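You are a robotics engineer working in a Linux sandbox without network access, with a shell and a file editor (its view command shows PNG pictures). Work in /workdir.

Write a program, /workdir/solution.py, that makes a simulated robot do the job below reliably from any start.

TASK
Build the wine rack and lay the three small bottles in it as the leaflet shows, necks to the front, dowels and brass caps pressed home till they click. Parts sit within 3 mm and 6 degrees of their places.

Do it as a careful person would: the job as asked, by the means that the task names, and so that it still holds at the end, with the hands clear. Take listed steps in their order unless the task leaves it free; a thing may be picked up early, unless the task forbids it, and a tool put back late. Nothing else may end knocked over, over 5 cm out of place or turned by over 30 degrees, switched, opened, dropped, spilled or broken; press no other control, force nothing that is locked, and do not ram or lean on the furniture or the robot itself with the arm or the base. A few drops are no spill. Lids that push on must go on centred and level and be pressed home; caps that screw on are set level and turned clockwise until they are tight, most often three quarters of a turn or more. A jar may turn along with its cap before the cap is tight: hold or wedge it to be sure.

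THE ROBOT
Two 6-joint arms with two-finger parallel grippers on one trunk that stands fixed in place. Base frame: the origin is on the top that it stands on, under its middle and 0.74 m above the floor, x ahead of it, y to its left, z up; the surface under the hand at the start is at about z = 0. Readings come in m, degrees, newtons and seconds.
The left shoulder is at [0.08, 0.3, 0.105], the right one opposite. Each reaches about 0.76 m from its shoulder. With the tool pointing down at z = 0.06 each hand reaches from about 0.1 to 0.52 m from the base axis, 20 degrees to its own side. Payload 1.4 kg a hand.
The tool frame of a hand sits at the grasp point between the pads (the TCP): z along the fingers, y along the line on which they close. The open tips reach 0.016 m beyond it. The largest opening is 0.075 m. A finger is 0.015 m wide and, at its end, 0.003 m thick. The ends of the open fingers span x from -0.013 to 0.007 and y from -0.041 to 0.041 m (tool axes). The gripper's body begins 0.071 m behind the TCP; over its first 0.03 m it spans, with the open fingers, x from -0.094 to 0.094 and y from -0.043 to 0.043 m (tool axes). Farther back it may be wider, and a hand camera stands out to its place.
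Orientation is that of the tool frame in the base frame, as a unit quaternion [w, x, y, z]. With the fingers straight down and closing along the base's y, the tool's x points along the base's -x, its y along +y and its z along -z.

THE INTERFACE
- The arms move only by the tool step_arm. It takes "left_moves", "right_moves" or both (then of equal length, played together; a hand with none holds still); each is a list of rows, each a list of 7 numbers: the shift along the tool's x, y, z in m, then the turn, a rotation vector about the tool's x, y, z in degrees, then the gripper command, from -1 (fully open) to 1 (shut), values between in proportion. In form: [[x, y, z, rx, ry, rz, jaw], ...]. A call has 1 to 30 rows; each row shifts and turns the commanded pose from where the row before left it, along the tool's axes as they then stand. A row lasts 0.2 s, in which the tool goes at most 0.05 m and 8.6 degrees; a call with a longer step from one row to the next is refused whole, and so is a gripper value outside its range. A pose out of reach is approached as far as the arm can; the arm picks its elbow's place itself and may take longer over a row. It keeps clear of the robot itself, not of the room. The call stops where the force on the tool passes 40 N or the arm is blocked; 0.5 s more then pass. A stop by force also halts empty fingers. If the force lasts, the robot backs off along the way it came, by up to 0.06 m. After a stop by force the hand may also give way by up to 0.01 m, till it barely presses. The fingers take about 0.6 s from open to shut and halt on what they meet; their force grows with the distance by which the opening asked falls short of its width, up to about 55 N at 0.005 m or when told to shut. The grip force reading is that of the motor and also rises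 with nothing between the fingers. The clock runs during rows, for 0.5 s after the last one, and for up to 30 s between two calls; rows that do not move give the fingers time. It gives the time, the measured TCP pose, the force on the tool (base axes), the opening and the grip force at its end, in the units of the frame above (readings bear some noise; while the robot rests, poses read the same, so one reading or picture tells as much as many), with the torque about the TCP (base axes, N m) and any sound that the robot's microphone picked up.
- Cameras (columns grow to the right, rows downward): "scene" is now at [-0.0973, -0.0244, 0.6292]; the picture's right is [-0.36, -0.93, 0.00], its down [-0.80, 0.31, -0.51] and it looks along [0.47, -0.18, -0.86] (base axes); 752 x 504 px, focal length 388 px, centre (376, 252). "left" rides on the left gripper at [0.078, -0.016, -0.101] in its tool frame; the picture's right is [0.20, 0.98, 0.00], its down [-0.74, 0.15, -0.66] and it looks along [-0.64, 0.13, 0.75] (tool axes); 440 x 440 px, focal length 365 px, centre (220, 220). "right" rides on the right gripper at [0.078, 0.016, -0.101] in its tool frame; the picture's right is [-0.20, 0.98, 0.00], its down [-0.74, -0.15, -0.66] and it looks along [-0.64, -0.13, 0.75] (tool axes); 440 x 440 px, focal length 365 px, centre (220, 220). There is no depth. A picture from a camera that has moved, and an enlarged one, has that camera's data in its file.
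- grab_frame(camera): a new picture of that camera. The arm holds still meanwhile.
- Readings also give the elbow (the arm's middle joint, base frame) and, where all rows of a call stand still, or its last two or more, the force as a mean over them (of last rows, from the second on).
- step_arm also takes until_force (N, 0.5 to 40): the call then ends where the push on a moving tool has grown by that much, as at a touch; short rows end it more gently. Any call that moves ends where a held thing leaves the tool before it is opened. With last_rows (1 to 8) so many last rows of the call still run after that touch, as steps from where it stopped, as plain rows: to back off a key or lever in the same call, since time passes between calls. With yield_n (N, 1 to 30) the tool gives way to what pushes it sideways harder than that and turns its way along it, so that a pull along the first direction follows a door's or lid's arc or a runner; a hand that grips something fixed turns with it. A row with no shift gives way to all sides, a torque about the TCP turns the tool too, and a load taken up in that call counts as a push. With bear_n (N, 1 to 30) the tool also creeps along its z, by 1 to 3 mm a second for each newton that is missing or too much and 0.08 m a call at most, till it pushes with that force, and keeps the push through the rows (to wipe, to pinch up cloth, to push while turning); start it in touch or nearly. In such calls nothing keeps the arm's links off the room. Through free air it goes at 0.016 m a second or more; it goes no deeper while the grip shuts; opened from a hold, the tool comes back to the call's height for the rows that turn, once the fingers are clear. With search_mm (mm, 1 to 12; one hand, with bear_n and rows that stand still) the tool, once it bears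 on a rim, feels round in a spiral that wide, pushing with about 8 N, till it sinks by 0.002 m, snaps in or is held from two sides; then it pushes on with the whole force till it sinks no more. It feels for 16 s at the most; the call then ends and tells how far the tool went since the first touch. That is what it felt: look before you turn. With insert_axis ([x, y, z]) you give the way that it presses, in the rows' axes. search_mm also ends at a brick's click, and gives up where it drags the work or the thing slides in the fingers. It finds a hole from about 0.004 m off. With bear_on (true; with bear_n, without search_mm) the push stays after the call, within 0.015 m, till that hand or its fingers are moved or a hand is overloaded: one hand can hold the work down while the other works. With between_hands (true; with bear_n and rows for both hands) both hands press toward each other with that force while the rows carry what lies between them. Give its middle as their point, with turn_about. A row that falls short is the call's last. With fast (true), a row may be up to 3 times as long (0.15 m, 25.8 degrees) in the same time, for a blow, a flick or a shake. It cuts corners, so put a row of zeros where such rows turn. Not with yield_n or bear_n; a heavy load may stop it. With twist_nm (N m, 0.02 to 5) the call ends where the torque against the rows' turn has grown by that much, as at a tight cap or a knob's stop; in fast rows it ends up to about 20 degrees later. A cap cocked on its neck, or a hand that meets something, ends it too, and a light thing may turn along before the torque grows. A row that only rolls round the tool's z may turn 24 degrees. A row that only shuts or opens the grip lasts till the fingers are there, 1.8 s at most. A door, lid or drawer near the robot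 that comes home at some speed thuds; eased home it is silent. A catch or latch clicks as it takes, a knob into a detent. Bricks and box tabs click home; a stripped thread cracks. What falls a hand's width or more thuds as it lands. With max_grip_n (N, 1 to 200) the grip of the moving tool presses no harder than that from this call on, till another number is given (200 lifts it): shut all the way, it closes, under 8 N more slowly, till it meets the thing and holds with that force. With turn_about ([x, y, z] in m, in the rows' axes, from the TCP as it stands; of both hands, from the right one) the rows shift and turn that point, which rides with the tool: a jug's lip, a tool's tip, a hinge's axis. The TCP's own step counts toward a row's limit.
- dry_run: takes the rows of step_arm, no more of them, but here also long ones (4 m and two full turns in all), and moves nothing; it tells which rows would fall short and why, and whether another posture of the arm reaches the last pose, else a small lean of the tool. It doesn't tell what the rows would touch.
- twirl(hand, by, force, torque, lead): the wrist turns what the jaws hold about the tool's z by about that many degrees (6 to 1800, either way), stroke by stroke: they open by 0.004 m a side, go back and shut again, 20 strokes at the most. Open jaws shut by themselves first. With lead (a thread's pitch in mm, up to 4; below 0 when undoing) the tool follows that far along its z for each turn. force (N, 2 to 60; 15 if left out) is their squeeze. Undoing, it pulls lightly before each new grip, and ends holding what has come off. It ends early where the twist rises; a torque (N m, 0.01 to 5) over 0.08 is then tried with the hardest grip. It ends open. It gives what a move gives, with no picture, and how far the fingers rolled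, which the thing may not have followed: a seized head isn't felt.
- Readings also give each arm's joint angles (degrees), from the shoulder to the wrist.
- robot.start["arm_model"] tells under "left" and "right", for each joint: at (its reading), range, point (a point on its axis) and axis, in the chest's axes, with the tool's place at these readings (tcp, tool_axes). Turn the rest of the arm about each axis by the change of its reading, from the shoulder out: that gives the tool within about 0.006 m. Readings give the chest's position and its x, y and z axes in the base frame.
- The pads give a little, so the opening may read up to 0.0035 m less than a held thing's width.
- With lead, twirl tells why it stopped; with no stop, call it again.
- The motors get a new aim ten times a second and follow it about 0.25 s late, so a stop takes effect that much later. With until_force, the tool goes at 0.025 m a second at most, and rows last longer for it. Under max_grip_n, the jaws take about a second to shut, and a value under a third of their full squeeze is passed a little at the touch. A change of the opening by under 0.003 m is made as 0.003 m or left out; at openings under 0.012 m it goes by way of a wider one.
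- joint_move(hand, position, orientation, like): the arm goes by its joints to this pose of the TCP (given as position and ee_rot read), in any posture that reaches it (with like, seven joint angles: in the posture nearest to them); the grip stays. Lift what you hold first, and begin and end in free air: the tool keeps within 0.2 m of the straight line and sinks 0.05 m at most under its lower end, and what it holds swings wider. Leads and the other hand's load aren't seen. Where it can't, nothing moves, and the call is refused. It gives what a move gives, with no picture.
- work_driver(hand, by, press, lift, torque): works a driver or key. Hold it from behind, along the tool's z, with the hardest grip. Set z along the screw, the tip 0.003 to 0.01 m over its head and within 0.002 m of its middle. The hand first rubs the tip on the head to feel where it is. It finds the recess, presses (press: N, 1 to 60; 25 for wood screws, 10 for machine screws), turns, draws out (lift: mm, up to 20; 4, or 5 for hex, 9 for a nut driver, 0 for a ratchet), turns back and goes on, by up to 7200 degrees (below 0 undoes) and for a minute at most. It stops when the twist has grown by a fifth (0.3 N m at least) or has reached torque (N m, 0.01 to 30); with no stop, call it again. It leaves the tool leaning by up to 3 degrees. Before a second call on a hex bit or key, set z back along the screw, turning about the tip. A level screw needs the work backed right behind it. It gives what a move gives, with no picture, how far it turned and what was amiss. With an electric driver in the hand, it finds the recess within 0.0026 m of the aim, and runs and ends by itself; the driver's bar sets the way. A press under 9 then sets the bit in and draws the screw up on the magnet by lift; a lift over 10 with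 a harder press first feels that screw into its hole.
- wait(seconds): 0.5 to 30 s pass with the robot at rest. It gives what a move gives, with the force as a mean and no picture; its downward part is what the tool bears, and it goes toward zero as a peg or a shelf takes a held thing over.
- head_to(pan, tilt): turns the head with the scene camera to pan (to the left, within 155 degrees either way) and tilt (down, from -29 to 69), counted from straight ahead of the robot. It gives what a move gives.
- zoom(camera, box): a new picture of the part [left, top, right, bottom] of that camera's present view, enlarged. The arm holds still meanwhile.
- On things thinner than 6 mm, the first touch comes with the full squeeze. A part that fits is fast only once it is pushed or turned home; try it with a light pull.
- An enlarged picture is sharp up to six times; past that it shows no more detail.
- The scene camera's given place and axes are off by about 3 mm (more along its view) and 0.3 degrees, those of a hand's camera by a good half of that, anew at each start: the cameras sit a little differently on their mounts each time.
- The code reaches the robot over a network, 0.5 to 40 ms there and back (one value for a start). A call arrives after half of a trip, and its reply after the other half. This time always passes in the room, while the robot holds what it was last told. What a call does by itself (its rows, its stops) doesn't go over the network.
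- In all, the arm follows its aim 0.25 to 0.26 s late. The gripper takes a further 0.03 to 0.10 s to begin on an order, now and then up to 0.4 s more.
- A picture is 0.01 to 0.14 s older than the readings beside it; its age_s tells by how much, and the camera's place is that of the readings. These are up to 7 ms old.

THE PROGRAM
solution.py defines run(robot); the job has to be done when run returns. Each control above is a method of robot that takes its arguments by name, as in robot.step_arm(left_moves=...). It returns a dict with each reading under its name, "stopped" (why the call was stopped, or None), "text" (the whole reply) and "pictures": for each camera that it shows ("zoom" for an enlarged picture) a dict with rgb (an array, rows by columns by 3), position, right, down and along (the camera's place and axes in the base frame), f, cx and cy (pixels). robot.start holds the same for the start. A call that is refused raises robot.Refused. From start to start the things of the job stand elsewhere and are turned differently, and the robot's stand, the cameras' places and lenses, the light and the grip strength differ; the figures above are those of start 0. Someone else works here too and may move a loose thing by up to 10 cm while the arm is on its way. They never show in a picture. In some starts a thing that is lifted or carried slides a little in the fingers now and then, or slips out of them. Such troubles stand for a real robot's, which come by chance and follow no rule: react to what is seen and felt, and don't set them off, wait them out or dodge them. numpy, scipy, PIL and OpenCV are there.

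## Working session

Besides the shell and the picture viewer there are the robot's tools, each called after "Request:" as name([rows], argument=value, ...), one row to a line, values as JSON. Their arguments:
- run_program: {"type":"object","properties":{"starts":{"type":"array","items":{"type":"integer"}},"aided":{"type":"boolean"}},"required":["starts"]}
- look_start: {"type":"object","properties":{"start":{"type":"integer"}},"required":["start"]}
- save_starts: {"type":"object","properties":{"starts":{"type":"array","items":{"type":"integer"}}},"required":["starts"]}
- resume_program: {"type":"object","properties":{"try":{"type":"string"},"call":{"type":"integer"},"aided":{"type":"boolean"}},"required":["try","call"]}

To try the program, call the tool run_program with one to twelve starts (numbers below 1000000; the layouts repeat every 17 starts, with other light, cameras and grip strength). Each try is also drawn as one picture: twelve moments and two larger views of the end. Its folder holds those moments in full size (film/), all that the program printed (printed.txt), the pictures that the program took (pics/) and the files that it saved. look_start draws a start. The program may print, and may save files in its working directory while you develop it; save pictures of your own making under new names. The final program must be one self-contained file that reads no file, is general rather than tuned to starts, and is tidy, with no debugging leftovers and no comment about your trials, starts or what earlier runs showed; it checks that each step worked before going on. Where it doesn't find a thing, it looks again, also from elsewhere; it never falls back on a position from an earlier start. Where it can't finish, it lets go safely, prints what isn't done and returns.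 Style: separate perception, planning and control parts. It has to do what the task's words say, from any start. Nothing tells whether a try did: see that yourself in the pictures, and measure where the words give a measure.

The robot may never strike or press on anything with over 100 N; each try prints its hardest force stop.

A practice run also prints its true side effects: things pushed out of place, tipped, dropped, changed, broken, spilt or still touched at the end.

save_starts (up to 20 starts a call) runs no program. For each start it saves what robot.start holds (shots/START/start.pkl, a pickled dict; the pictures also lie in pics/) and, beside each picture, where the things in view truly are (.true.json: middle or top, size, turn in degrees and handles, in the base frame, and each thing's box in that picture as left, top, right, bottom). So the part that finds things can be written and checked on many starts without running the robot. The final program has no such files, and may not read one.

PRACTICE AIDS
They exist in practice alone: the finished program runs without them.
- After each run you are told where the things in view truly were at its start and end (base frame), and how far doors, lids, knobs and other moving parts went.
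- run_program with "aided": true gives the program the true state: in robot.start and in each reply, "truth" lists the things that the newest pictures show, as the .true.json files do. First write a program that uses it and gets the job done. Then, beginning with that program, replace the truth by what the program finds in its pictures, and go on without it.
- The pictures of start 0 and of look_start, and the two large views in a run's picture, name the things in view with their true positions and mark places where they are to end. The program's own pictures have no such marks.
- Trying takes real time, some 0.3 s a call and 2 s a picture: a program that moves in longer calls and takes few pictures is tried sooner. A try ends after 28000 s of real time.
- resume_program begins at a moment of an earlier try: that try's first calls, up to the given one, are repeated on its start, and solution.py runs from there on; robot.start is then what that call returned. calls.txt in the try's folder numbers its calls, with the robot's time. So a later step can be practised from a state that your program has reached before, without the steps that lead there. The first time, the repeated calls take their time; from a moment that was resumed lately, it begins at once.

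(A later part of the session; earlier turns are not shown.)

```bash
cd /workdir && cat src/60_plan*
```

```text
# ======================================================================================
# Planning: free room, grasps, routes by way of resting places, and ways through the air
# ======================================================================================

def sheet(low, high, step=12):
    """Points all over the faces of a box given in mm."""
    X = np.array(list(product(*(np.linspace(a, b, int((b - a) / step) + 2) for a, b in zip(low, high)))))
    return X[((X == low) | (X == high)).any(1)] * MM


HOVER = 45 * MM
FINGER_SKIN = np.concatenate([FINGERS[1].skin, FINGERS[-1].skin])
FINGER_SIDES = np.repeat([EY, -EY], len(FINGER_SKIN) // 2, 0)
FINGER_TIPS = FINGER_SKIN[:, 2] > -30 * MM
PALM_SKIN = np.concatenate([sheet((-97, -42, -85), (7, 42, -54)), sheet((-72, -28, -150), (-16, 28, -85), 20)])
BALL = unit(sheet((-1, -1, -1), (1, 1, 1), 0.9))
LENS = {hand: np.array([83, -16 * s, -108]) * MM for hand, s in SIDE.items()}
HAND_SKIN = {hand: np.concatenate([PALM_SKIN, lens + 23 * MM * BALL, line_samples(lens * (0, 1, 1), lens, 10 * MM)[0],
                                   np.array([-44, 0, -166]) * MM + 42 * MM * BALL]) for hand, lens in LENS.items()}


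# The robot keeps these balls on a hand (x, y, z, radius) off these rods (two ends, radius)
FINGER_BALLS = np.array([(-5, -2, 3, 21), (-2, 7, -30, 20), *((x, 11, -53, 21) for x in (-79, -41, -3))]) * MM
PALM_BALLS = np.array([*((x, 43, -113, 20) for x in (-104, -58, -12)), (-44, 0, -120, 31), (-44, 0, -166, 31)]) * MM


def shoulder_rod(shoulder):
    return np.array([0.06, 0.3 * np.sign(shoulder[1]), 0.05]), shoulder, 41 * MM


@cache
def fixed_rods(hand):
    """The trunk, the arms' feet and the other arm as it is parked."""
    other = next(side for side in SIDE if side != hand)
    T, joints, _ = forward(other, PARKED[other])
    rods = [((-10, 0, 0), (-10, 0, 900), 25), ((-4, 0, 0), (-4, 0, 55), 42),
            *(((60, y - 67, 38), (60, y + 67, 38), 41) for y in (300, -300))]
    return [*([np.multiply(v, MM) for v in rod] for rod in rods), shoulder_rod(joints[1]), (*joints[1:3], 45 * MM),
            (*joints[2:4], 50 * MM), (joints[3], T[:3, 3], 0.11)]


def rod_distance(X, a, b, radius):
    share = np.clip((X - a) @ (b - a) / norm(b - a) ** 2, 0, 1)
    return norm(X - a - share[:, None] * (b - a)) - radius


def finger_skin(gap):
    return FINGER_SKIN + FINGER_SIDES * gap / 2


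def hand_skin(hand, angles):
    """Points round the gripper's body, its camera and the wrist's motors, in the tool's frame."""
    T, joints, axes = forward(hand, angles)
    motors = apply(inv(T), [joints[3], joints[4], joints[4] + 50 * MM * SIDE[hand] * axes[4]])
    return np.concatenate([HAND_SKIN[hand], *(motors[:, None] + 46 * MM * BALL)])


class Relief:
    """The heights of all things over a millimetre grid, widened by several margins."""
    CORNER, SIZE, MARGINS = np.array([-0.35, -0.95]), (1200, 1600), (1, 3, 6, 12)

    def __init__(self, bench, without=()):
        pieces = []
        for part in bench.known():
            if part not in without and part.state != "held":
                pieces += self.pieces(part.shape, part.pose)
        for s in SIDE.values():
            pieces += self.pieces(Shape(cylinders=[(0.04, 0, 0.14)]), shift(0.06, 0.3 * s))
        pieces += chain(self.pieces(Shape(cylinders=[(0.05, 0, 0.9)]), np.eye(4)), self.pieces(ARM_PLATES, np.eye(4)))
        heights = np.pad(np.zeros(np.array(self.SIZE) - 200, np.int16), 100, constant_values=900)
        for X in sorted(pieces, key=lambda X: X[:, 2].max()):
            outline = cv2.convexHull(self.cells(X)[:, ::-1].astype(np.int32))
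            cv2.fillConvexPoly(heights, outline, int(round(X[:, 2].max() / MM)))
        self.maps = [cv2.dilate(heights, cv2.getStructuringElement(cv2.MORPH_ELLIPSE, (2 * r + 1,) * 2))
                     for r in self.MARGINS]
        self.lowest = cv2.erode(heights, np.ones((17, 17), np.uint8))

    @staticmethod
    def pieces(shape, T):
        for low, high in shape.boxes:
            axis = np.argmax((high - low) * np.abs(T[2, :3]) * np.sqrt(1 - T[2, :3] ** 2 + 1e-9))
            rise = (high - low)[axis] * abs(T[2, axis]) * (abs(T[2, axis]) < 0.99)
            cuts = np.linspace(low[axis], high[axis], int(rise / (4 * MM)) + 2)
            for span in zip(cuts, cuts[1:]):
                yield apply(T, list(product(*(span if k == axis else (low[k], high[k]) for k in range(3)))))
        for radius, *ends in shape.cylinders:
            yield apply(T, np.concatenate([circle_samples((0, 0, z), radius, 4 * MM)[0] for z in ends]))

    def cells(self, X):
        return np.clip((X[..., :2] - self.CORNER) / MM + 0.5, 0, np.array(self.SIZE) - 1).astype(int)

    def over(self, X, margin):
        """How far the lowest of these points is above things that are widened by the margin (mm)."""
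        return (X[:, 2] - self.maps[self.MARGINS.index(margin)][tuple(self.cells(X).T)] * MM).min()

    def flat(self, X):
        """The height of the level top that carries all these points with room to spare, or None."""
        cells = tuple(self.cells(X).T)
        return self.lowest[cells].min() * MM if self.maps[-1][cells].max() <= self.lowest[cells].min() + 1 else None


class Grasp:
    """A tool pose in a part's frame, the width it holds, and how poor it is for carrying and for fitting."""

    def __init__(self, tool, width, cost, risk=0.0):
        self.tool, self.width, self.cost, self.risk = tool, width * MM, cost, risk
        self.hover = HOVER if width else 0.4 * HOVER


def finger_reach(lean, way):
    """How far the fingers' ends reach from the TCP in a direction of the frame that they lean in."""
    return (apply(tool_turn(0, lean * DEG), FINGER_SKIN[FINGER_TIPS]) @ way).max()


def side_grasp(height, radius, lean, cost, risk):
    """Takes a round part from its side, with the fingers ending short of what it lies on."""
    way = np.sign(lean) * EX
    depth = min(radius - 0.8, 9) * MM - finger_reach(lean, way)
    return Grasp(shift(*(depth * way + height * MM * EZ)) @ tool_turn(0, lean * DEG), 2 * radius, cost, risk)


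def rail_grasps(kind):
    """Takes a rail across its width from its top, or by the middle of its section from the other three sides."""
    boxes, found = SHAPES[kind].boxes / MM, []
    middle, far = {"top back rail": (34, 74), "top neck rail": (24, 61),
                   "low back rail": (0, 74), "low neck rail": (0, 61)}[kind]
    for x, cost in dict([(-101, 3), (101, 3), (-far, 1.5), (far, 2), (-middle, 0), (middle, 0)]).items():
        height = boxes[(boxes[:, 0, 0] < x + 6) & (boxes[:, 1, 0] > x - 6), 1, 2].max()
        for roll, lean in product((0, 90, 180, -90), (-15, 0, 10, 20, 30, 40)):
            depth = (1 if roll else height / 2 - 2.5) * MM - finger_reach(lean, -EZ)
            side = shift(x * MM, 0, height / 2 * MM) @ turn(EX, -roll * DEG)
            found.append(Grasp(side @ shift(z=-depth) @ tool_turn(0, lean * DEG), height if roll % 180 else 24,
                               cost + ((lean - 15) / 25) ** 2, np.inf if cost == 3 else 0))
    return found


@cache
def grasps(kind):
    if kind in RAILS:
        return rail_grasps(kind)
    if kind in BOTTLES:
        return [side_grasp(72, 26, side * 90 + lean, ((lean - 12) / 25) ** 2, 0)
                for side in (1, -1) for lean in (-15, 0, 12, 24, 36, 48)]
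    radius, holds = {"dowel": (5.9, [(38, 5.9), (24, 5.9), (10, 5.9)]),
                     "post": (12, [(40, 12), (68, 6), (25, 12)]),
                     "cap": (10.3, [(8, 10.3)])}[kind]
    found = []
    for lean in (-30, -15, 0, 15, 25, 35, 45):
        height = {"dowel": 37 * MM, "post": 45 * MM, "cap": 2.5 * MM + finger_reach(lean, -EZ)}[kind]
        tool = shift(z=height) @ tool_turn(0, lean * DEG)
        found.append(Grasp(tool, 2 * radius, 0.3 * (lean / 30) ** 2, ((lean - 15) / 20) ** 2))
    for rank, (height, radius) in enumerate(holds):
        found += [side_grasp(height, radius, lean, 0.5 + 0.3 * rank, 12)
                  for lean in (-105, -90, -70, -52, -46, -40, 58, 64, 75, 90, 110)]
    if kind == "dowel":
        for side, (lean, aside) in product((1, -1), ((0, 0), (0, 3.5), (0, -7), (-15, -3), (25, 0))):
            across = turn(EY, np.pi / 2) @ shift(-24 * MM, side * aside * MM) @ tool_turn(side * np.pi / 2, lean * DEG)
            back = (finger_reach(lean, -EZ) - 5.1 * MM) / np.cos(lean * DEG)
            found.append(Grasp(across @ shift(z=-back), 48, 0.8 + abs(aside) / 6 + abs(lean) / 40, np.inf))
    return found


def variants(kind, T):
    """The poses that look the same as T."""
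    if not isinstance(SHAPES[kind], Turned):
        return [T, T @ turn(EZ, np.pi)]
    poses = []
    for S in [T] + [T @ shift(z=SHAPES[kind].length) @ turn(EX, np.pi)] * (kind == "dowel"):
        if abs(S[2, 2]) < 0.85:
            poses += [S @ turn(EZ, bearing(S[2]) + a + b) for a in (0, np.pi) for b in np.array([0, -12, 12]) * DEG]
        elif S[2, 2] > 0:
            poses += [S @ turn(EZ, a - bearing(S[:, 0])) for a in np.arange(0, 360, 15) * DEG]
    return poses


def cramped_spot(point):
    """Whether a point is too near the robot for fine work."""
    return point[0] < 0.14 or np.hypot(point[0] - 0.06, abs(point[1]) - 0.3) < 0.16


def drag_course(start, target):
    """The plinth's poses on its way to a target: it is shifted first and then turned."""
    moved = shift(*target[:3, 3] - start[:3, 3]) @ start
    return [blend(start, moved, k) for k in (0, 0.5)] + [blend(moved, target, k) for k in np.linspace(0, 1, 9)]


class Hold:
    """One way to have a part at a pose in a hand: the tool's pose there, and the room left beside each finger."""

    def __init__(self, hand, grasp, pose, slack, cost):
        self.hand, self.grasp, self.pose, self.slack, self.cost = hand, grasp, pose, slack, cost
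        self.tool, self.opening = pose @ grasp.tool, min(grasp.width + 2 * slack, FULL_GAP)


class Planner:
    """Plans for one part on the bench as it is known now."""
    TIP = 58 * DEG

    def __init__(self, bench, part=None, without=()):
        self.bench, self.part, self.without = bench, part, [part, *without]
        self.kind = part.kind if part else None

    @cached_property
    def relief(self):
        return Relief(self.bench, self.without)

    def angles(self, hand, T, room=3 * DEG):
        angles = self.bench.linkages[hand].solve(T, 0)
        return angles if joint_room(angles) > room else None

    def own_room(self, hand, angles, gap):
        """How far the hand keeps from where the robot would stop it, or has stopped it, as too near to itself."""
        T, (_, shoulder, elbow, *_), _ = forward(hand, angles)
        balls = np.r_[FINGER_BALLS + (0, gap / 2, 0, 0), PALM_BALLS]
        balls = np.r_[balls, balls * (1, -1, 1, 1), [(*LENS[hand], 28 * MM)]]
        X = apply(T, balls[:, :3])
        rooms = [(rod_distance(X, *rod) - balls[:, 3]).min()
                 for rod in [*fixed_rods(hand), (shoulder, elbow, 35 * MM), shoulder_rod(shoulder)]]
        rooms += [max(norm(X - apply(S, balls[:, :3])).max() - 25 * MM, 0) for S in self.bench.linkages[hand].barred]
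        return min(*rooms, (155 * DEG - angles[2]) * 0.25)

    def postures(self, hand, grasp, poses):
        """The poses at which the arm can hold the part so, the best first, with cost and angles there and above."""
        found, most_roll = [], 0.87 if self.kind in RAILS or not grasp.width else 0.42
        for P in poses:
            T = P @ grasp.tool
            low = self.angles(hand, T) if T[2, 2] < -0.35 and abs(T[2, 1]) < most_roll else None
            high = None if low is None else self.angles(hand, above(T, grasp.hover), 1.5 * DEG)
            if high is not None and high[2] > 24 * DEG:
                cramp = max(14 * DEG - min(joint_room(low), joint_room(high) + 3 * DEG), 0) / (9 * DEG)
                stretch = max(50 * DEG - high[2], 0) / (20 * DEG)
                span = (norm(T[:2, 3] - (0.06, 0.3 * SIDE[hand])) - 0.29) / 0.22
                wrist = 0.2 * low[5] ** 2 + 0.6 * (low[4] - np.pi / 2) ** 2 + min(20 * T[2, 1] ** 2, 2)
                found.append((cramp ** 2 + stretch ** 2 + span ** 2 + wrist + 0.3 * (hand == "left"), P, low, high))
        return sorted(found, key=lambda entry: entry[0])

    def slacks(self, T, width):
        """The rooms that can be left beside each finger at T, the widest first, each with the cost of its tightness."""
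        choices = ((9, 6, 0), (7, 3, 0.4), (4.5, 3, 1), (4, 1, 2.5), (2.5, 1, 5)) if width else ((0, 3, 0), (0, 1, 0.5))
        for slack, margin, cost in choices:
            fingers = apply(T, finger_skin(width + 2 * slack * MM))
            dip = 4 * MM if slack < 3 and self.part.state == "held" else 1.5 * MM
            tips, roots = fingers[FINGER_TIPS], fingers[~FINGER_TIPS]
            if self.relief.over(tips, margin) > -dip and self.relief.over(roots, 3) > 2 * MM:
                yield slack * MM, cost

    def hold(self, hand, grasp, poses):
        """The best hold with this grasp among the poses, or None."""
        best, least = None, np.inf
        for cost, P, low, high in self.postures(hand, grasp, poses):
            if cost >= least:
                break
            body = apply(P @ grasp.tool, hand_skin(hand, low))
            if self.relief.over(body, 6) < (1 if self.part.state == "held" else 3) * MM:
                continue
            cost += float(self.relief.over(body, 12) < 8 * MM)
            for slack, tightness in self.slacks(P @ grasp.tool, grasp.width):
                if cost + tightness >= least:
                    break
                room = min(self.own_room(hand, low + k * (high - low), grasp.width + 2 * slack)
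                           for k in (-9 * MM / grasp.hover, 0.4, 1))
                total = cost + tightness + (max(16 * MM - room, 0) / (7 * MM if grasp.width else 3.5 * MM)) ** 2
                if room > 2 * MM and total < least:
                    best, least = Hold(hand, grasp, P, slack, total), total
                if room > 16 * MM:
                    break
        return best

    def holds(self, T):
        """The best hold of the part at T for each hand and grasp that has one."""
        poses = variants(self.kind, T)
        found = {key: self.hold(*key, poses) for key in product(SIDE, grasps(self.kind))}
        return {key: hold for key, hold in found.items() if hold}

    def stances(self):
        """The turns in which the part can be set down, the handiest first."""
        if self.kind in RAILS:
            return [turn(EX, np.pi / 2 * round(roll_of(self.part.pose) / (np.pi / 2)))]
        return [np.eye(4)] * (self.kind not in BOTTLES) + [turn(EY, np.pi / 2)]

    def resting_places(self, near, stance, count, keep_out=()):
        """Poses in which the part can be set down so turned on a free level top, spread out round a point."""
        shape, found, upright = self.part.shape, [], stance[2, 2] > 0.99
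        if not isinstance(shape, Turned):
            yaws = np.arange(0, 180 if upright else 360, 30)
        else:
            yaws = np.arange(0, 1 if upright else 180 if self.kind == "dowel" else 360, 45)
        turns = [turn(EZ, yaw * DEG) @ grounded(shape, stance) for yaw in yaws]
        grid = product(np.arange(0.15, 0.47, 0.015), np.arange(-0.52, 0.42, 0.015))
        spots = np.array(list(filterfalse(cramped_spot, grid)))
        spots = spots[np.argsort(norm(spots - near[:2]))]
        for centre, radius in keep_out:
            spots = spots[norm(spots - centre[:2]) > radius + shape.reach * (len(turns) > 1)]
        while len(spots) and count:
            heights = [self.relief.flat(apply(shift(*spots[0]) @ S, shape.skin[::3])) for S in turns]
            poses = [shift(*spots[0], z) @ S for S, z in zip(turns, heights) if z is not None and z < 17 * MM]
            spots = spots[norm(spots - spots[0]) > (0.055 if poses else 0)]
            found, count = found + poses, count - bool(poses)
        return found

    def tipping_places(self):
        """Poses on an edge from which an overturned rail falls a quarter turn toward its foot."""
        stance = self.stances()[0]
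        tipped = stance @ turn(EX, -np.sign(roll_of(stance) + 1e-6) * self.TIP)
        return self.resting_places(self.part.middle, tipped, 14, [(self.bench.plinth.middle, 0.05)])

    def route(self, goals, fitting, avoid=()):
        """The best way to a goal pose: its cost, the two holds of its first move, and whether that is the last."""
        def moves(starts, ends, risky):
            return [(starts[key].cost + hold.cost + key[1].cost + (key[1].risk if risky else 0), starts[key], hold)
                    for key, hold in ends.items() if key in starts]

        def least(entries):
            return min(entries, key=lambda entry: entry[0], default=(np.inf, None, None, False))

        first = self.holds(self.part.pose)
        if not first or not goals:
            return least([])
        for key, hold in first.items():
            hold.cost += sum(2 * (tried == key) + 0.8 * (tried[0] == key[0]) for tried in avoid)
        lasts = [self.holds(T) for T in goals]
        best = least([(*move, True) for ends in lasts for move in moves(first, ends, fitting)])
        between, step = (self.part.middle + goals[0][:3, 3]) / 2, 4.5
        stages = []
        for rank, stance in enumerate(self.stances()):
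            if best[0] < (step + 1.5) * (1 + rank * bool(stages)):
                continue
            stands = stance[2, 2] > 0.99 and self.kind not in RAILS
            for holds in map(self.holds, self.resting_places(between, stance, 12 if stands else 6)):
                rest = least([move for ends in lasts for move in moves(holds, ends, fitting)])[0]
                rest = min([rest] + [least(moves(holds, onward, False))[0] + step + left for onward, left in stages])
                firsts = [(cost + step + rest, start, end, False) for cost, start, end in moves(first, holds, False)]
                best = least([best, *firsts])
                if stands:
                    stages.append((holds, rest))
        return best

    def pokes(self, ahead):
        """Holds with the shut fingertips just behind the lying part, from which they can push it that way."""
        skin, aside = apply(self.part.pose, self.part.shape.skin), np.cross(EZ, ahead)
        tilts = [turn(rot(EZ, swing * DEG) @ EX, tilt * DEG)
                 for swing in range(0, 360, 15) for tilt in (18, 27, 36, 45)]
        for tilt, heading, offset in product([np.eye(4), *tilts], range(0, 360, 15), (0, 2 * MM, -2 * MM)):
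            T = tilt @ tool_turn(heading * DEG, 0)
            tips = apply(T, FINGER_SKIN)
            heights = tips[:, 2] - tips[:, 2].min()
            front, ends = (tips[heights < np.ptp(skin[:, 2])] @ ahead).max(), tips[heights < 5 * MM]
            spot = ((skin @ ahead).min() - 3 * MM - front) * ahead
            spot += ((self.part.middle - ends.mean(0)) @ aside + offset) * aside
            spot[2] = skin[:, 2].min() + 4 * MM - tips[:, 2].min()
            cost = 1 + T[2, 2] + (front - (ends @ ahead).max()) / (2 * MM) + bool(offset)
            grasp = Grasp(inv(self.part.pose) @ shift(*spot) @ T, 0, cost)
            yield from filter(None, (self.hold(hand, grasp, [self.part.pose]) for hand in SIDE))

    def nudge(self, last_way):
        """A hold and a shift that push the lying part over level ground toward where it can be taken, or None."""
        def open_way(way):
            return (self.relief.over(core + way, 1) > MM
                    and np.abs(self.bench.ground(core + way, self.part) - floor).max() < 3 * MM)

        core, found = apply(self.part.pose, self.part.shape.core), []
        floor = apply(self.part.pose, self.part.shape.skin)[:, 2].min()
        for quarter in range(4):
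            ahead = rot(EZ, bearing(self.part.pose[:, 0 if self.kind in RAILS else 2]) + quarter * np.pi / 2) @ EX
            ways = list(takewhile(open_way, np.outer(np.arange(20, 150, 15) * MM, ahead)))
            goals = [(way, hold.cost + hold.grasp.cost + 15 * norm(way))
                     for way in ways for hold in self.holds(shift(*way) @ self.part.pose).values()]
            for start in sorted(self.pokes(ahead), key=lambda hold: hold.cost + hold.grasp.cost)[:60] if goals else ():
                worst = start.cost
                ends = (self.hold(start.hand, start.grasp, [shift(*way) @ start.pose]) for way in ways)
                for end, way in zip(takewhile(bool, ends), ways):
                    worst = max(worst, end.cost)
                    rest = min(cost + 10 * np.sqrt(norm(goal - way)) for goal, cost in goals)
                    found.append((start.grasp.cost + worst + rest + 10 * (unit(last_way) @ ahead < -0.5), start, way))
        return min(found, key=lambda entry: entry[0])[1:] if found else None

    def outlook(self, hand, point):
        """The angles at which a hand's camera looks at a point from close by, or None."""
        azimuth = bearing(point[:2] - (0.06, 0.3 * SIDE[hand]))
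        for swing, lean in product((0, 40, -40), (15, 35, -15)):
            T = self.clear_of_all(hand, shift(*point) @ tool_turn(azimuth + swing * DEG, lean * DEG))
            angles = self.angles(hand, T, 8 * DEG)
            if angles is not None and angles[2] > 24 * DEG and self.own_room(hand, angles, FULL_GAP) > 25 * MM:
                return angles
        return None

    def handle(self, course):
        """The hold on a fitted part by which the plinth can be dragged farthest along a course."""
        def cost(hold):
            reached = [self.angles(hold.hand, T @ inv(course[0]) @ hold.tool, 8 * DEG) is not None for T in course]
            short = np.sum(~np.cumprod(reached, dtype=bool))
            return hold.cost + 8 * abs(hold.tool[2, 0]) + 30 * abs(hold.grasp.tool[0, 3]) + 3 * short

        choices = product(SIDE, grasps(self.kind), variants(self.kind, self.part.pose))
        holds = [self.hold(hand, grasp, [T]) for hand, grasp, T in choices if grasp.risk < 2]
        return min(filter(None, holds), key=cost, default=None)

    def purchase(self):
        """The best hold for pressing on the part where it is."""
        holds = self.holds(self.part.pose).values()
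        return min(holds, key=lambda hold: hold.cost + hold.grasp.cost + hold.grasp.risk, default=None)

    def free(self, hand, path, gap, load, margin, height, room):
        """Whether hand and load keep that height over all things and that room from the robot on a path of angles."""
        skin = np.concatenate([finger_skin(gap)[::2], load if len(load) else FINGER_SKIN[FINGER_TIPS][::4]])
        for a, b in zip(path, path[1:]):
            for angles in np.linspace(a, b, int(np.abs(b - a).max() / (2.5 * DEG)) + 2)[1:]:
                X = apply(self.bench.linkages[hand].at(angles), np.r_[skin, hand_skin(hand, angles)])
                if self.relief.over(X, margin) < height or self.own_room(hand, angles, gap) < room:
                    return False
        return True

    def clear_of_all(self, hand, T):
        """T, raised as far as the empty hand needs."""
        skin = np.concatenate([finger_skin(FULL_GAP), HAND_SKIN[hand]])
        return above(T, max(30 * MM - self.relief.over(apply(T, skin), 12), 0))

    def climb(self, hand, angles, gap, load):
        """Angles of poses ever higher above this one; the tool leans outward where it has to."""
        T, steps, lean = self.bench.linkages[hand].at(angles), [angles], 0
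        across = np.cross(T[:3, 3] - (0.06, 0.3 * SIDE[hand], T[2, 3]), EZ)
        room = min(self.own_room(hand, angles, gap), 0)
        while len(steps) < 9 and lean < 50 * DEG:
            higher = self.angles(hand, pose(rot(unit(across), lean) @ T[:3, :3], T[:3, 3] + 0.025 * len(steps) * EZ))
            if higher is None or higher[2] < 25 * DEG or self.own_room(hand, higher, gap) < room:
                lean += 6 * DEG
            elif lean and not self.free(hand, [steps[-1], higher], gap, load, 3, 2 * MM, room - 5 * MM):
                break
            else:
                steps.append(higher)
        return steps

    def detour(self, start, goal, free):
        """A free path of angles from start to goal, found by growing a tree of random steps from each; or None."""
        def nearest(tree, angles):
            return min(tree, key=lambda path: norm(path[-1] - angles))

        trees, chance = ([[start]], [[goal]]), np.random.default_rng(0)
        for side in [0, 1] * 250:
            target = start + chance.random() * (goal - start) + chance.normal(0, 30 * DEG, 6)
            path = nearest(trees[side], target)
            step = path[-1] + unit(target - path[-1]) * 18 * DEG
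            if joint_room(step) > 3 * DEG and step[2] > 24 * DEG and free([path[-1], step]):
                trees[side].append([*path, step])
                rest = nearest(trees[1 - side], step)
                if free([step, rest[-1]]):
                    return [*path, step, *rest[::-1]][::-1 if side else 1]
        return None

    def way(self, hand, start, goal, gap, last_gap, load):
        """Legs of angles from start to goal: up, across with the narrower gap, and down with the last; or None."""
        ups, downs, gap = self.climb(hand, start, gap, load), self.climb(hand, goal, last_gap, load), min(gap, last_gap)
        pairs = sorted(product(range(len(ups)), range(len(downs))), key=lambda pair: sum(pair) + 0.1 * np.ptp(pair))
        for limits, (i, j) in product(((12, 14 * MM, 14 * MM), (6, 6 * MM, 8 * MM), (3, 1 * MM, 0)), pairs):
            arch = 0.5 * (ups[i] + downs[j]) + np.array([0, -10, -8, 8, 0, 0]) * DEG
            for across in ([downs[j]], [arch, downs[j]])[:1 + (joint_room(arch) > 0)]:
                if self.free(hand, [ups[i], ups[i], *across], gap, load, *limits):
                    return ups[1:i + 1], across, downs[:j][::-1]
        ups, downs = ups[:3], downs[:3]
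        room = min(5 * MM, *(self.own_room(hand, end[-1], gap) for end in (ups, downs)))
        across = self.detour(ups[-1], downs[-1], lambda path: self.free(hand, path, gap, load, 3, 3 * MM, room))
        return across and (ups[1:], across[1:], downs[-2::-1])
```

```bash
cd /workdir && cp -r src src_bak20 && cat src/80_skills* src/90_job*
```

```text
# ======================================================================================
# Control: picking, carrying, fitting and dragging, each checked by look or feel
# ======================================================================================

class Skills:
    """What the hands can do with the parts."""

    def __init__(self, robot, bench):
        self.bench = bench
        self.arms = {hand: Arm(robot, hand, bench.linkages[hand]) for hand in SIDE}
        self.eyes = Eyes(robot, bench, self.arms)

    def travel(self, arm, angles, gap=None):
        """Takes an arm through free air to these angles, with the other one parked."""
        for other in self.arms.values():
            if other is not arm and not other.parked:
                self.go(other, PARKED[other.hand])
        self.go(arm, angles, gap)

    def go(self, arm, angles, gap=None):
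        """Takes an arm to these angles; its fingers close up above the start, or open above the goal."""
        load = np.zeros((0, 3)) if arm.load is None else apply(arm.load.offset, arm.load.shape.skin)
        gap = arm.gap if gap is None else gap
        legs = Planner(self.bench).way(arm.hand, arm.angles, angles, arm.gap, gap, load)
        if legs is None:
            raise Missed("no free way")
        arm.anchor()
        if abs(gap - arm.gap) > 2 * MM:
            first = 1 if gap < arm.gap else 2
            arm.sweep(legs[:first])
            arm.open(gap)
            legs = legs[first:]
        arm.sweep(legs)
        self.feel(arm)

    def feel(self, arm):
        """Checks that the fingers still hold their load."""
        if arm.load and abs(arm.gap - arm.width) > 3 * MM:
            part, arm.load, arm.weight = arm.load, None, 0.0
            self.bench.lose(part)
            raise Missed(f"the {part.kind} slipped out")

    def see(self, camera, parts=(), points=None, slide=None):
        """Takes in a picture, in which a load may have slid; it has to show these parts near their known places."""
        view = self.eyes.shot(camera, points)
        if camera in self.arms and self.arms[camera].load:
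            self.feel(self.arms[camera])
            self.bench.refit(view, camera, self.arms[camera].load)
        support = self.bench.look(view, camera, slide)
        for part in parts:
            if support.get(part, 1) < (0.6 if part.state == "loose" and not part.upright else SEEN):
                support[part] = self.bench.refit(view, camera, part)
                self.expect(part, support[part] > SEEN)
        return support

    def expect(self, part, there):
        if not there:
            self.bench.refute(part)
            raise Missed(f"the {part.kind} is not where it was")

    def inspect(self, part):
        """Looks at a lying part with all cameras, to tell whether it is there and at what height."""
        self.bench.recast(self.eyes.shot("scene", apply(part.pose, part.shape.skin)), "scene", part)
        part.doubt(spread(2, 2), shift(*part.middle))
        looks = []
        for hand, arm in self.arms.items():
            if (angles := Planner(self.bench).outlook(hand, part.middle)) is not None:
                self.travel(arm, angles)
                looks.append(self.see(hand, [part]))
        looks.append(self.see("scene", points=apply(part.pose, part.shape.skin)))
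        best = max((support[part] for support in looks if part in support), default=1)
        self.expect(part, best > (SEEN if self.bench.mistrust(part) else 0.55) and not self.bench.overlaps(part))

    def approach(self, part, hold, closely):
        """Brings the open fingers over a part, looks, and lines them up if room is tight; gives the tool's goal."""
        arm, tips, local = self.arms[hold.hand], np.array([(0, 0, 15 * MM)]), inv(part.pose) @ hold.tool
        self.travel(arm, arm.reach(above(hold.tool, hold.grasp.hover)), hold.opening)
        self.see(arm.hand, [part])
        if closely:
            top = apply(part.pose, part.shape.skin)[:, 2].max()
            clear = max(top + 6 * MM - apply(part.pose @ local, tips)[0, 2], 10 * MM)
            arm.glide(above(part.pose @ local, min(clear, hold.grasp.hover)))
            self.see(arm.hand, [part])
            arm.aim(part.pose @ local, tips, 1 * MM, False, 3)
        return part.pose @ local

    def descend(self, arm, part, goal):
        """Lowers the fingers to a part, with a halt on the way, in which the slow wrist catches up."""
        for _ in range(2):
            arm.arrive(above(goal, 6 * MM), 2.5 * MM)
            arm.arrive(goal, 1.5 * MM)
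            if norm(arm.tool[:3, 3] - goal[:3, 3]) < 4 * MM:
                return
        raise Missed(f"the fingers did not get down to the {part.kind}")

    def nudge(self, part, hold, way):
        """Pushes a lying part over the ground with the fingertips."""
        arm, start = self.arms[hold.hand], self.approach(part, hold, True)
        self.descend(arm, part, start)
        self.bench.lose(part)
        self.bench.stale = True
        arm.glide(shift(*way) @ start, 0.03, free=False)
        arm.glide(shift(*-6 * MM * unit(way)) @ arm.tool, free=False)
        self.rise(arm)

    def grip(self, part, hold):
        """Closes a hand on a part."""
        part.reframe(hold.pose)
        arm, grasp = self.arms[hold.hand], hold.grasp.tool
        goal = self.approach(part, hold, hold.slack < 6 * MM)
        self.descend(arm, part, goal)
        arm.close(200)
        if not -4.5 * MM < arm.gap - hold.grasp.width < 2.5 * MM:
            arm.open(hold.opening)
            self.bench.refute(part)
            raise Missed(f"the fingers missed the {part.kind}")
        off = untwist(inv(arm.tool) @ goal) * (1, 0, 1, 0, 1, 0)
        part.attach(arm.linkage, arm.tool @ twist(off) @ inv(grasp), spread([0.6, 0.3, 0.5], [0.7, 1.5, 1]), arm.tool)
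        arm.load, arm.width = part, arm.gap
        return arm

    def pick(self, part, hold):
        arm = self.grip(part, hold)
        self.bench.vacate(part)
        part.state, arm.weight = "held", BOTTLE_WEIGHT * (part.kind in BOTTLES)
        self.rise(arm)
        self.see(arm.hand)
        return arm

    def bring(self, arm, goals, height, shown=()):
        """Carries the load to that height over the best goal pose, where some parts must show; gives the hold."""
        part = arm.load
        for _ in range(3):
            before, planner = part.offset, Planner(self.bench, part)
            grasp = Grasp(inv(before), arm.width / MM + 1.5, 0)
            hold = planner.hold(arm.hand, grasp, [T for goal in goals for T in variants(part.kind, goal)])
            if hold is None:
                raise Missed(f"the {part.kind} cannot be set down as it is held")
            self.travel(arm, arm.reach(above(hold.tool, max(height, HOVER))))
            self.see(arm.hand, shown)
            if norm(apply(before, part.shape.skin) - apply(part.offset, part.shape.skin)).max() < 6 * MM:
                break
        return hold

    def release(self, arm, opening):
        """Opens the fingers on the load; gives its pose."""
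        arm.weight = 0.0
        arm.relax()
        part, T = arm.load, arm.load.pose
        arm.open(opening)
        part.attach(None, T, spread(2, 2))
        part.state, arm.load = "loose" if part.state == "held" else part.state, None
        return T

    def rise(self, arm):
        """Lifts a hand straight up, as far as the arm and the rest of the robot allow."""
        room = partial(Planner(self.bench).own_room, arm.hand, gap=arm.gap)
        for height in (HOVER, 0.6 * HOVER, 0.3 * HOVER):
            angles = arm.linkage.solve(above(arm.tool, height))
            if joint_room(angles) > 0 and room(angles) > min(room(arm.angles), 0) - 3 * MM:
                return arm.glide(above(arm.tool, height), 0.08)

    def lower(self, arm, T, give):
        """Lowers the load till it rests at T."""
        for _ in range(3):
            if arm.load.pose[2, 3] > T[2, 3] + 0.7 * MM:
                arm.glide(above(T, -give) @ inv(arm.load.offset), 0.02, free=False)

    def put_down(self, arm, goals):
        """Sets the load down at one of these poses."""
        part, hold = arm.load, self.bring(arm, goals, 0)
        arm.glide(above(hold.pose, 5 * MM) @ inv(part.offset))
        self.lower(arm, hold.pose, 0.8 * MM)
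        self.release(arm, hold.opening)
        tipped = abs(arm.tool[2, 1]) > 0.5
        self.bench.set_down(part, hold.pose, shifts=5 if tipped else 2)
        if tipped:
            arm.glide(arm.tool @ shift(z=-30 * MM), 0.04, free=False)
        self.rise(arm)
        self.see(arm.hand, [part])

    def unload(self, arm):
        """Lowers the load onto whatever is below it, and lets it go there."""
        part, hand = arm.load, np.r_[finger_skin(arm.gap), HAND_SKIN[arm.hand]]
        room = Planner(self.bench, part).relief.over(np.r_[apply(part.pose, part.shape.skin), apply(arm.tool, hand)], 1)
        with suppress(Missed):
            arm.glide(above(arm.tool, -max(room, 0)), 0.04, free=False)
        self.release(arm, arm.gap + 10 * MM)
        self.bench.lose(part)
        self.rise(arm)

    def entry(self, place, spin):
        """The pose in which a part just meets the plinth's hole or its pegs' tops."""
        home = self.bench.plinth.pose @ place.local @ spin
        if not place.pegs:
            return above(home, 12 * MM)
        tops = np.array([apply(peg.part.pose, peg.part.shape.length * EZ) for peg in place.pegs])
        swing = wrap(bearing(tops[1] - tops[0]) - bearing(home[:3, 0]), np.pi) if len(tops) > 1 else 0
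        return pose(rot(EZ, swing) @ home[:3, :3], tops.mean(0))

    def fit(self, arm, place):
        """Puts the load in its place in the rack."""
        part, plinth = arm.load, self.bench.plinth
        home = plinth.pose @ place.local
        rise = 14 * MM if part.kind in BOTTLES else self.entry(place, np.eye(4))[2, 3] - home[2, 3]
        hold = self.bring(arm, [home], rise + 15 * MM, [plinth, part])
        spin = inv(home) @ hold.pose
        if part.kind in BOTTLES:
            self.lay(arm, place, spin)
        else:
            self.thread(arm, place, spin)
        self.bench.fill(place, part)
        with self.letting_go(arm, place, hold):
            self.seat(arm, place, spin)

    def mend(self, place, hold):
        """Sets a part right that sits poorly in its place."""
        arm = self.grip(place.part, hold)
        with self.letting_go(arm, place, hold):
            self.true_up(arm, place)
            self.seat(arm, place, self.spin(place))

    @contextmanager
    def letting_go(self, arm, place, hold):
        """Leaves the load in the rack, come what may, and looks how it sits."""
        part = arm.load
        try:
            yield
        finally:
            if arm.load:
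                self.bench.leave(place, self.release(arm, hold.opening))
                self.rise(arm)
        self.see(arm.hand, [part, self.bench.plinth])

    def spin(self, place):
        """The turn that takes a place's frame to the one in which its part is held."""
        home = self.bench.plinth.pose @ place.local
        if place.kind in RAILS:
            return turn(EZ, np.pi * (home[:3, 0] @ place.part.pose[:3, 0] < 0))
        return turn(EZ, bearing((inv(home) @ place.part.pose)[:3, 0]))

    def true_up(self, arm, place):
        """Moves a part that is in its place within its play, till it is square."""
        for _ in range(2):
            self.see(arm.hand, [place.part])
            home = self.bench.plinth.pose @ place.local @ self.spin(place)
            home[2, 3] = place.part.pose[2, 3] + 2 * MM * (place.kind in BOTTLES)
            arm.arrive(home @ inv(place.part.offset), 0.6 * MM, False)

    def lay(self, arm, place, spin):
        """Holds a bottle over its notches, and looks how it lies to them."""
        part = arm.load
        arm.glide(above(self.bench.plinth.pose @ place.local @ spin, 12 * MM) @ inv(part.offset), 0.04)
        self.see(arm.hand, [part])
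        self.see("scene", points=apply(part.pose, part.shape.skin))

    def bed(self, arm, home):
        """Lowers a bottle into its notches, and anew if it comes to rest too far along them."""
        part = arm.load
        tool, ends = home @ inv(part.offset), apply(part.offset, [(0, 0, 35 * MM), (0, 0, 155 * MM)])
        for _ in range(4):
            arm.glide(above(tool, 5 * MM), 0.04)
            arm.land(arm.aim(tool, ends, 0.8 * MM)[0], 0.5 * MM)
            self.lower(arm, home, 1.5 * MM)
            if abs((inv(home) @ part.pose)[2, 3]) < 1.2 * MM:
                break

    def thread(self, arm, place, spin):
        """Gets the load's holes over their pegs, or a dowel into its hole; after a miss it uncovers them for a look."""
        def tool(height):
            return shift(*aside) @ above(self.entry(place, spin), height) @ inv(part.offset)

        def depth():
            return self.entry(place, spin)[2, 3] - apply(part.pose, place.mouths)[:, 2].max()

        def look():
            spots = apply(self.entry(place, spin), np.r_[place.mouths - 10 * MM * EZ, place.mouths + 25 * MM * EZ])
            self.see(arm.hand, [part, *(peg.part for peg in place.pegs)], spots)
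            self.see("scene", points=spots)

        part = arm.load
        for attempt in range(8):
            aside = 1.0 * MM * (attempt > 1) * rot(EZ, 2.4 * attempt) @ EX
            if attempt and joint_room(arm.linkage.solve(tool(25 * MM))) > 0:
                arm.glide(tool(25 * MM), 0.05)
                look()
            arm.glide(tool(6 * MM), 0.05)
            if depth() > -3 * MM:
                arm.glide(tool(7 * MM), 0.05)
            if attempt % 2 == 0:
                look()
            drop, off = arm.aim(tool(-0.5 * MM), apply(part.offset, place.mouths), 0.6 * MM)
            if off > 2.5 * MM:
                continue
            arm.land(drop, 5.5 * MM)
            self.recheck(arm)
            for force in (3, 7):
                if 1 * MM < depth() < 4.5 * MM:
                    arm.push(above(arm.tool, -3 * MM), part.offset[:3, 3], force)
                    self.recheck(arm)
            if depth() > 4.5 * MM:
                return
            if len(place.mouths) == 1 and depth() < 2 * MM:
                support = place.pegs[0].part if place.pegs else self.bench.plinth
                top = support.shape.length if place.pegs else support.shape.high[2]
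                self.bench.touch(part, place.mouths[0], support, top - 0.5 * MM)
            arm.glide(above(arm.tool, 5 * MM))
            for peg in place.pegs:
                peg.part.doubt(spread(0.05, 1))
        self.bench.bare(place)
        raise Missed(f"the {part.kind} does not go in")

    def recheck(self, arm):
        """Looks whether a rail has turned in the fingers, as it does when only one of its ends is borne."""
        if arm.load.kind in RAILS:
            arm.relax()
            arm.load.doubt(spread([0.7, 0.1, 0.7], [0.2, 2, 0.2]), arm.tool)
            self.see(arm.hand)
< truncated lines 319-326 >
...           entry = self.entry(place, spin)
            home = above(entry, home[2, 3] - entry[2, 3])
        tool, foot, arm.clicked = home @ inv(part.offset), part.offset[:3, 3], part.clicked
        if not place.clicks:
            arm.glide(above(tool, -0.5 * MM), 0.04, free=False)
        for force in (5, 11, 17, 24, 31) if place.clicks else (2, 5, 9):
            if arm.clicked if place.clicks else part.pose[2, 3] - home[2, 3] < 1.2 * MM:
                break
            arm.push(tool, foot, force)
        part.clicked = arm.clicked

    def drag(self, place, hold, target):
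        """Drags the plinth to a level pose by a rail on it, or just to that spot by a dowel, on which it swivels."""
        plinth, arm = self.bench.plinth, self.grip(place.part, hold)
        with self.letting_go(arm, place, hold):
            for _ in range(12):
                start, pivot = plinth.pose, place.part.pose[:3, 3] if place.clicks else plinth.pose[:3, 3]
                way, swing = (target - start)[:3, 3] * (1, 1, 0), wrap(bearing(target[:3, 0]) - bearing(start[:3, 0]))
                if norm(way) < 8 * MM and abs(swing) < 3 * DEG or norm(way) < 20 * MM and place.clicks:
                    break
                swing = np.clip(swing, -24 * DEG, 24 * DEG) * (norm(way) < 25 * MM)
                way *= min(1, 0.05 / norm(way))
                effort = DRAG / np.hypot(norm(way), DRAG_RADIUS * swing)
                held, goal = inv(arm.tool) @ start, shift(*way) @ start @ turn(EZ, swing * (not place.clicks))
                wrench = np.r_[effort * way, 0, 0, effort * DRAG_RADIUS ** 2 * swing * (not place.clicks)]
                arm.haul(goal @ inv(held), apply(inv(arm.tool), pivot), wrench, 0.05)
                arm.relax()
                self.feel(arm)
                lever, now = pivot - start[:3, 3], arm.tool @ held
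                now = about(now[:3, 3] + lever, np.cross(lever, way)[2] / (DRAG_RADIUS ** 2 + lever @ lever)) @ now
                plinth.attach(None, level(*now[:2, 3], 0, bearing(now[:3, 0])), spread([4, 4, 0.1], [0.03, 0.03, 3]))
                for part in self.bench.known():
                    if part.parent is plinth:
                        part.doubt(spread(0.3, 1))
                self.see("scene", [plinth], apply(plinth.pose, plinth.shape.skin), [plinth])
            self.true_up(arm, place)


# ======================================================================================
# The job: the order of the work, and what to do when a step fails
# ======================================================================================

# Tool poses (x, y, z in m, heading and lean in degrees) from which the hands' cameras overlook the bench
OUTLOOKS = {"right": [(0.27, -0.12, 0.15, 50, 15), (0.24, -0.03, 0.16, 75, 30), (0.27, -0.26, 0.15, -30, 12),
                      (0.14, -0.425, 0.115, -58, -8)],
            "left": [(0.24, 0.2, 0.16, -30, 15), (0.32, 0.2, 0.16, -85, 15)]}


class Job:
    """Decides what to do next from the state of the bench, and mends what goes wrong."""
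    MOST_STEPS, MOST_TROUBLES, MOST_DRAGS = 120, 10, 6

    def __init__(self, robot):
        self.bench = Bench()
        self.skills = Skills(robot, self.bench)
        self.arms, self.eyes = self.skills.arms, self.skills.eyes
        self.tried, self.misses, self.inspected = {part: [] for part in self.bench.parts}, Counter(), set()
        self.drags, self.troubles, self.calibrated, self.pushed = 0, 0, False, np.zeros(3)
        self.mishaps = (Missed, robot.Refused, ValueError, LookupError)

    def park(self):
        for arm in self.arms.values():
            if arm.hand == "right" and arm.angles[0] < ASIDE[0][0] + 12 * DEG:
                arm.sweep([[ASIDE[0], PARKED["right"]]])
            elif not arm.parked:
                self.skills.go(arm, PARKED[arm.hand])

    def survey(self):
        """Finds all parts with the scene camera, with the arms out of its way."""
        self.park()
        self.arms["right"].anchor()
        self.arms["right"].sweep([ASIDE])
        self.bench.review(self.eyes.mosaic(), "scene", insist=self.troubles > 2)
        self.inspected.clear()
        self.park()

    def tour(self):
        """Looks the bench over with the hands' cameras, which also shows how far the arms are off their readings."""
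        for hand, outlooks in OUTLOOKS.items():
            arm = self.arms[hand]
            for *point, heading, lean in outlooks:
                T = shift(*point) @ tool_turn(heading * DEG, lean * DEG)
                self.skills.travel(arm, arm.reach(Planner(self.bench).clear_of_all(hand, T)))
                view = self.eyes.shot(hand)
                for part, support in self.bench.look(view, hand).items():
                    if support < GONE:
                        self.bench.refute(part)
                self.bench.search(view, hand, 1.3 if self.calibrated else 1.0)
        self.calibrated = True

    def facing(self):
        """The plinth's pose for building: between the boards, with its front to the robot."""
        boards, now = [board.pose for board in self.bench.known(*BOARDS)], self.bench.plinth.pose
        if len(boards) < 2:
            return level(*now[:2, 3], 0, -np.pi / 2)
        x, y = np.mean([T[:2, 3] for T in boards], 0)
        return level(x - 0.04, y, 0, np.mean([bearing(T[:, 0]) for T in boards]) - np.pi / 2)

    def carry(self, part, goals, place=None):
        """Makes the next move of a part's route to one of the goal poses; tells whether there is a route."""
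        if part.toppled and part not in self.inspected:
            self.inspected.add(part)
            self.skills.inspect(part)
        planner = Planner(self.bench, part)
        if place and part.kind in RAILS and not part.upright:
            goals, place = planner.tipping_places(), None
        _, start, end, last = planner.route(goals, place is not None, self.tried[part])
        if start is None:
            return False
        self.tried[part].append((start.hand, start.grasp))
        self.misses[part] += 1
        arm = self.skills.pick(part, start)
        del self.misses[part]
        if last and place:
            self.skills.fit(arm, place)
        else:
            self.skills.put_down(arm, [end.pose])
        return True

    def clear(self, part, keep_out=()):
        """Moves a loose part out of these circles and away from where the plinth is and is to be."""
        keep_out = [*keep_out, *((T[:3, 3], 0.175) for T in (self.bench.plinth.pose, self.facing()))]
        planner = Planner(self.bench, part)
        return self.carry(part, planner.resting_places(part.middle, planner.stances()[0], 8, keep_out))

    def loose(self, *kinds):
        return [part for part in self.bench.known(*kinds)
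                if part.state == "loose" and part.kind not in ["plinth", *FIXTURES]]

    def missing(self):
        """The lost parts without which the work cannot go on; a large one might be lying in the way."""
        needed = ["plinth"] + [place.kind for place in self.bench.free_places()]
        return [part for part in self.bench.lost(*needed) if part.shape.reach > 50 * MM or not self.loose(*needed)]

    def adopt(self):
        """Takes on a loose part that is found in a free place."""
        for place in self.bench.free_places():
            for part in self.loose(place.kind):
                aside, up = place.error(inv(self.bench.plinth.pose) @ part.pose)
                if aside < 5 * MM and up < 9 * MM:
                    part.attach(self.bench.plinth, part.pose, spread(1, 1))
                    self.bench.fill(place, part)
                    return True
        return False

    def flaw(self, place, play=2.2 * MM):
        """What is amiss with the part in a place, if anything; the upper ends of the frame have more play."""
        aside, up = place.error(inv(self.bench.plinth.pose) @ place.part.pose)
        if place.clicks and not place.part.clicked:
            return "did not click"
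        if place.clicks and place.part.state == "built in":
            return None
        if up > 2.4 * MM:
            return "is not fully down"
        upper = place.local[2, 3] > 20 * MM and place.kind not in BOTTLES
        return "is not square" if aside > (4 * MM if upper else play) else None

    def fitted(self, *kinds):
        return [place for place in chain(*self.bench.steps)
                if place.part and place.part.state == "fitted" and (not kinds or place.kind in kinds)]

    def mend(self):
        """Sets right a part that sits poorly; one that stays far too high is to be lifted off and fitted anew."""
        for place in self.fitted():
            if place.mends < 2 and self.flaw(place):
                place.mends += 1
                if hold := Planner(self.bench, place.part).purchase():
                    self.skills.mend(place, hold)
                    return True
            elif place.error(inv(self.bench.plinth.pose) @ place.part.pose)[1] > 9 * MM:
                self.bench.vacate(place.part)
                return True
        return False

    def make_room(self):
        """Clears the plinth's surroundings and drags it to where the arms work well and its front faces the robot."""
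        plinth, places, target = self.bench.plinth, self.bench.free_places(), self.facing()
        now, kinds = plinth.pose, [place.kind for place in places]
        far, askew = norm(now[:2, 3] - target[:2, 3]) > 35 * MM, abs(bearing((inv(target) @ now)[:, 0])) > 10 * DEG
        cramped = far and any(place.kind == "dowel" and cramped_spot((now @ place.local)[:3, 3]) for place in places)
        due = (far or askew) and self.drags < self.MOST_DRAGS and not any(place.part for place in self.bench.steps[2])
        course = drag_course(now, target if due else now)
        for part in self.loose():
            skin = apply(part.pose, part.shape.skin)
            near = min(plinth.shape.distance(apply(inv(T), skin)).min() for T in course) < 8 * MM
            if near and (part.kind not in kinds or cramped) and self.clear(part):
                return True
        if cramped:
            course = drag_course(now, shift(*(target - now)[:3, 3]) @ now)[:3]
        for place in self.fitted(*(["dowel"] if cramped else RAILS)) if due else ():
            self.drags += 1
            if hold := Planner(self.bench, place.part).handle(course):
                self.skills.drag(place, hold, target)
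                return True
        return False

    def build(self):
        """Takes a part to a free place, or else moves something that keeps it from being taken."""
        plinth, places = self.bench.plinth, self.bench.free_places()
        for part in self.loose(*(place.kind for place in places)):
            if self.misses[part] > 2 and self.misses.pop(part) and self.work_free(part):
                return True
        if places[0].kind in ("dowel", "post", "cap"):
            places.sort(key=lambda place: -norm((plinth.pose @ place.local)[:2, 3] - (0.06, -0.3)))
        for place in places:
            home = plinth.pose @ place.local
            parts = sorted(self.loose(place.kind), key=lambda part: (not part.upright, norm(part.middle - home[:3, 3])))
            for part in parts:
                if self.carry(part, [home], place):
                    return True
        return any(self.work_free(part) for part in self.loose(*(place.kind for place in places)))

    def work_free(self, part):
        """Makes room for the fingers at a part, by moving a neighbour or by pushing the part itself."""
        def gap(other):
            return other.shape.distance(apply(inv(other.pose) @ part.pose, part.shape.skin)).min()

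        def clear(other):
            return self.clear(other, [(part.middle, part.shape.reach + 0.11)])

        neighbours = sorted((other for other in self.loose() if other is not part and gap(other) < 70 * MM), key=gap)
        neighbours.sort(key=lambda other: not Planner(self.bench, part, [other]).holds(part.pose))
        if any(map(clear, neighbours)):
            return True
        if (part.toppled or part.kind in RAILS) and (push := Planner(self.bench, part).nudge(self.pushed)):
            hold, self.pushed = push
            self.skills.nudge(part, hold, self.pushed)
            return True
        return False

    def advance(self):
        """Does the next piece of work; tells whether there was any."""
        bench = self.bench
        if bench.stale:
            self.survey()
        if not self.calibrated:
            self.tour()
            return True
        if self.missing():
            self.tour()
        if missing := self.missing():
            raise Missed(f"the {missing[0].kind} is nowhere to be seen")
        if self.adopt() or self.mend() or bench.free_places() and (self.make_room() or self.build()):
            return True
        if bench.free_places():
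            raise Missed(f"there is no way to fit the {bench.free_places()[0].kind}")
        return False

    def free_hands(self):
        """Lifts the hands off what they were at, and sets down what they hold."""
        for arm in self.arms.values():
            if not arm.parked:
                arm.relax()
                with suppress(Missed):
                    self.skills.feel(arm)
                with suppress(Missed):
                    self.skills.rise(arm)
            for stance in 2 * Planner(self.bench, arm.load).stances() if arm.load else ():
                if part := arm.load:
                    with suppress(Missed):
                        self.skills.put_down(arm, Planner(self.bench, part).resting_places(part.middle, stance, 24))
            if arm.load:
                self.skills.unload(arm)

    def work(self):
        """Goes on till a last survey shows nothing more to do, or too many troubles come in a row."""
        checked = False
        for _ in range(self.MOST_STEPS):
            try:
                if self.troubles:
                    self.free_hands()
                busy, self.troubles = self.advance(), 0
                if checked and not busy:
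                    return
                checked = not busy
                self.bench.stale |= checked
            except self.mishaps as trouble:
                print(f"Trouble: {trouble}.")
                self.troubles, self.bench.stale = self.troubles + 1, True
                if self.troubles == self.MOST_TROUBLES:
                    break
        for step in (self.free_hands, self.park):
            with suppress(*self.mishaps):
                step()

    def report(self):
        undone = [f"Not done: a {place.kind} {flaw}." for place in chain(*self.bench.steps)
                  if (flaw := self.flaw(place, 3 * MM) if place.part else "is not in its place")]
        print("\n".join(undone) or "The rack is built and the three bottles lie in it.")


def run(robot):
    """Does the job, and prints whatever is left undone."""
    job = Job(robot)
    job.work()
    job.report()
```

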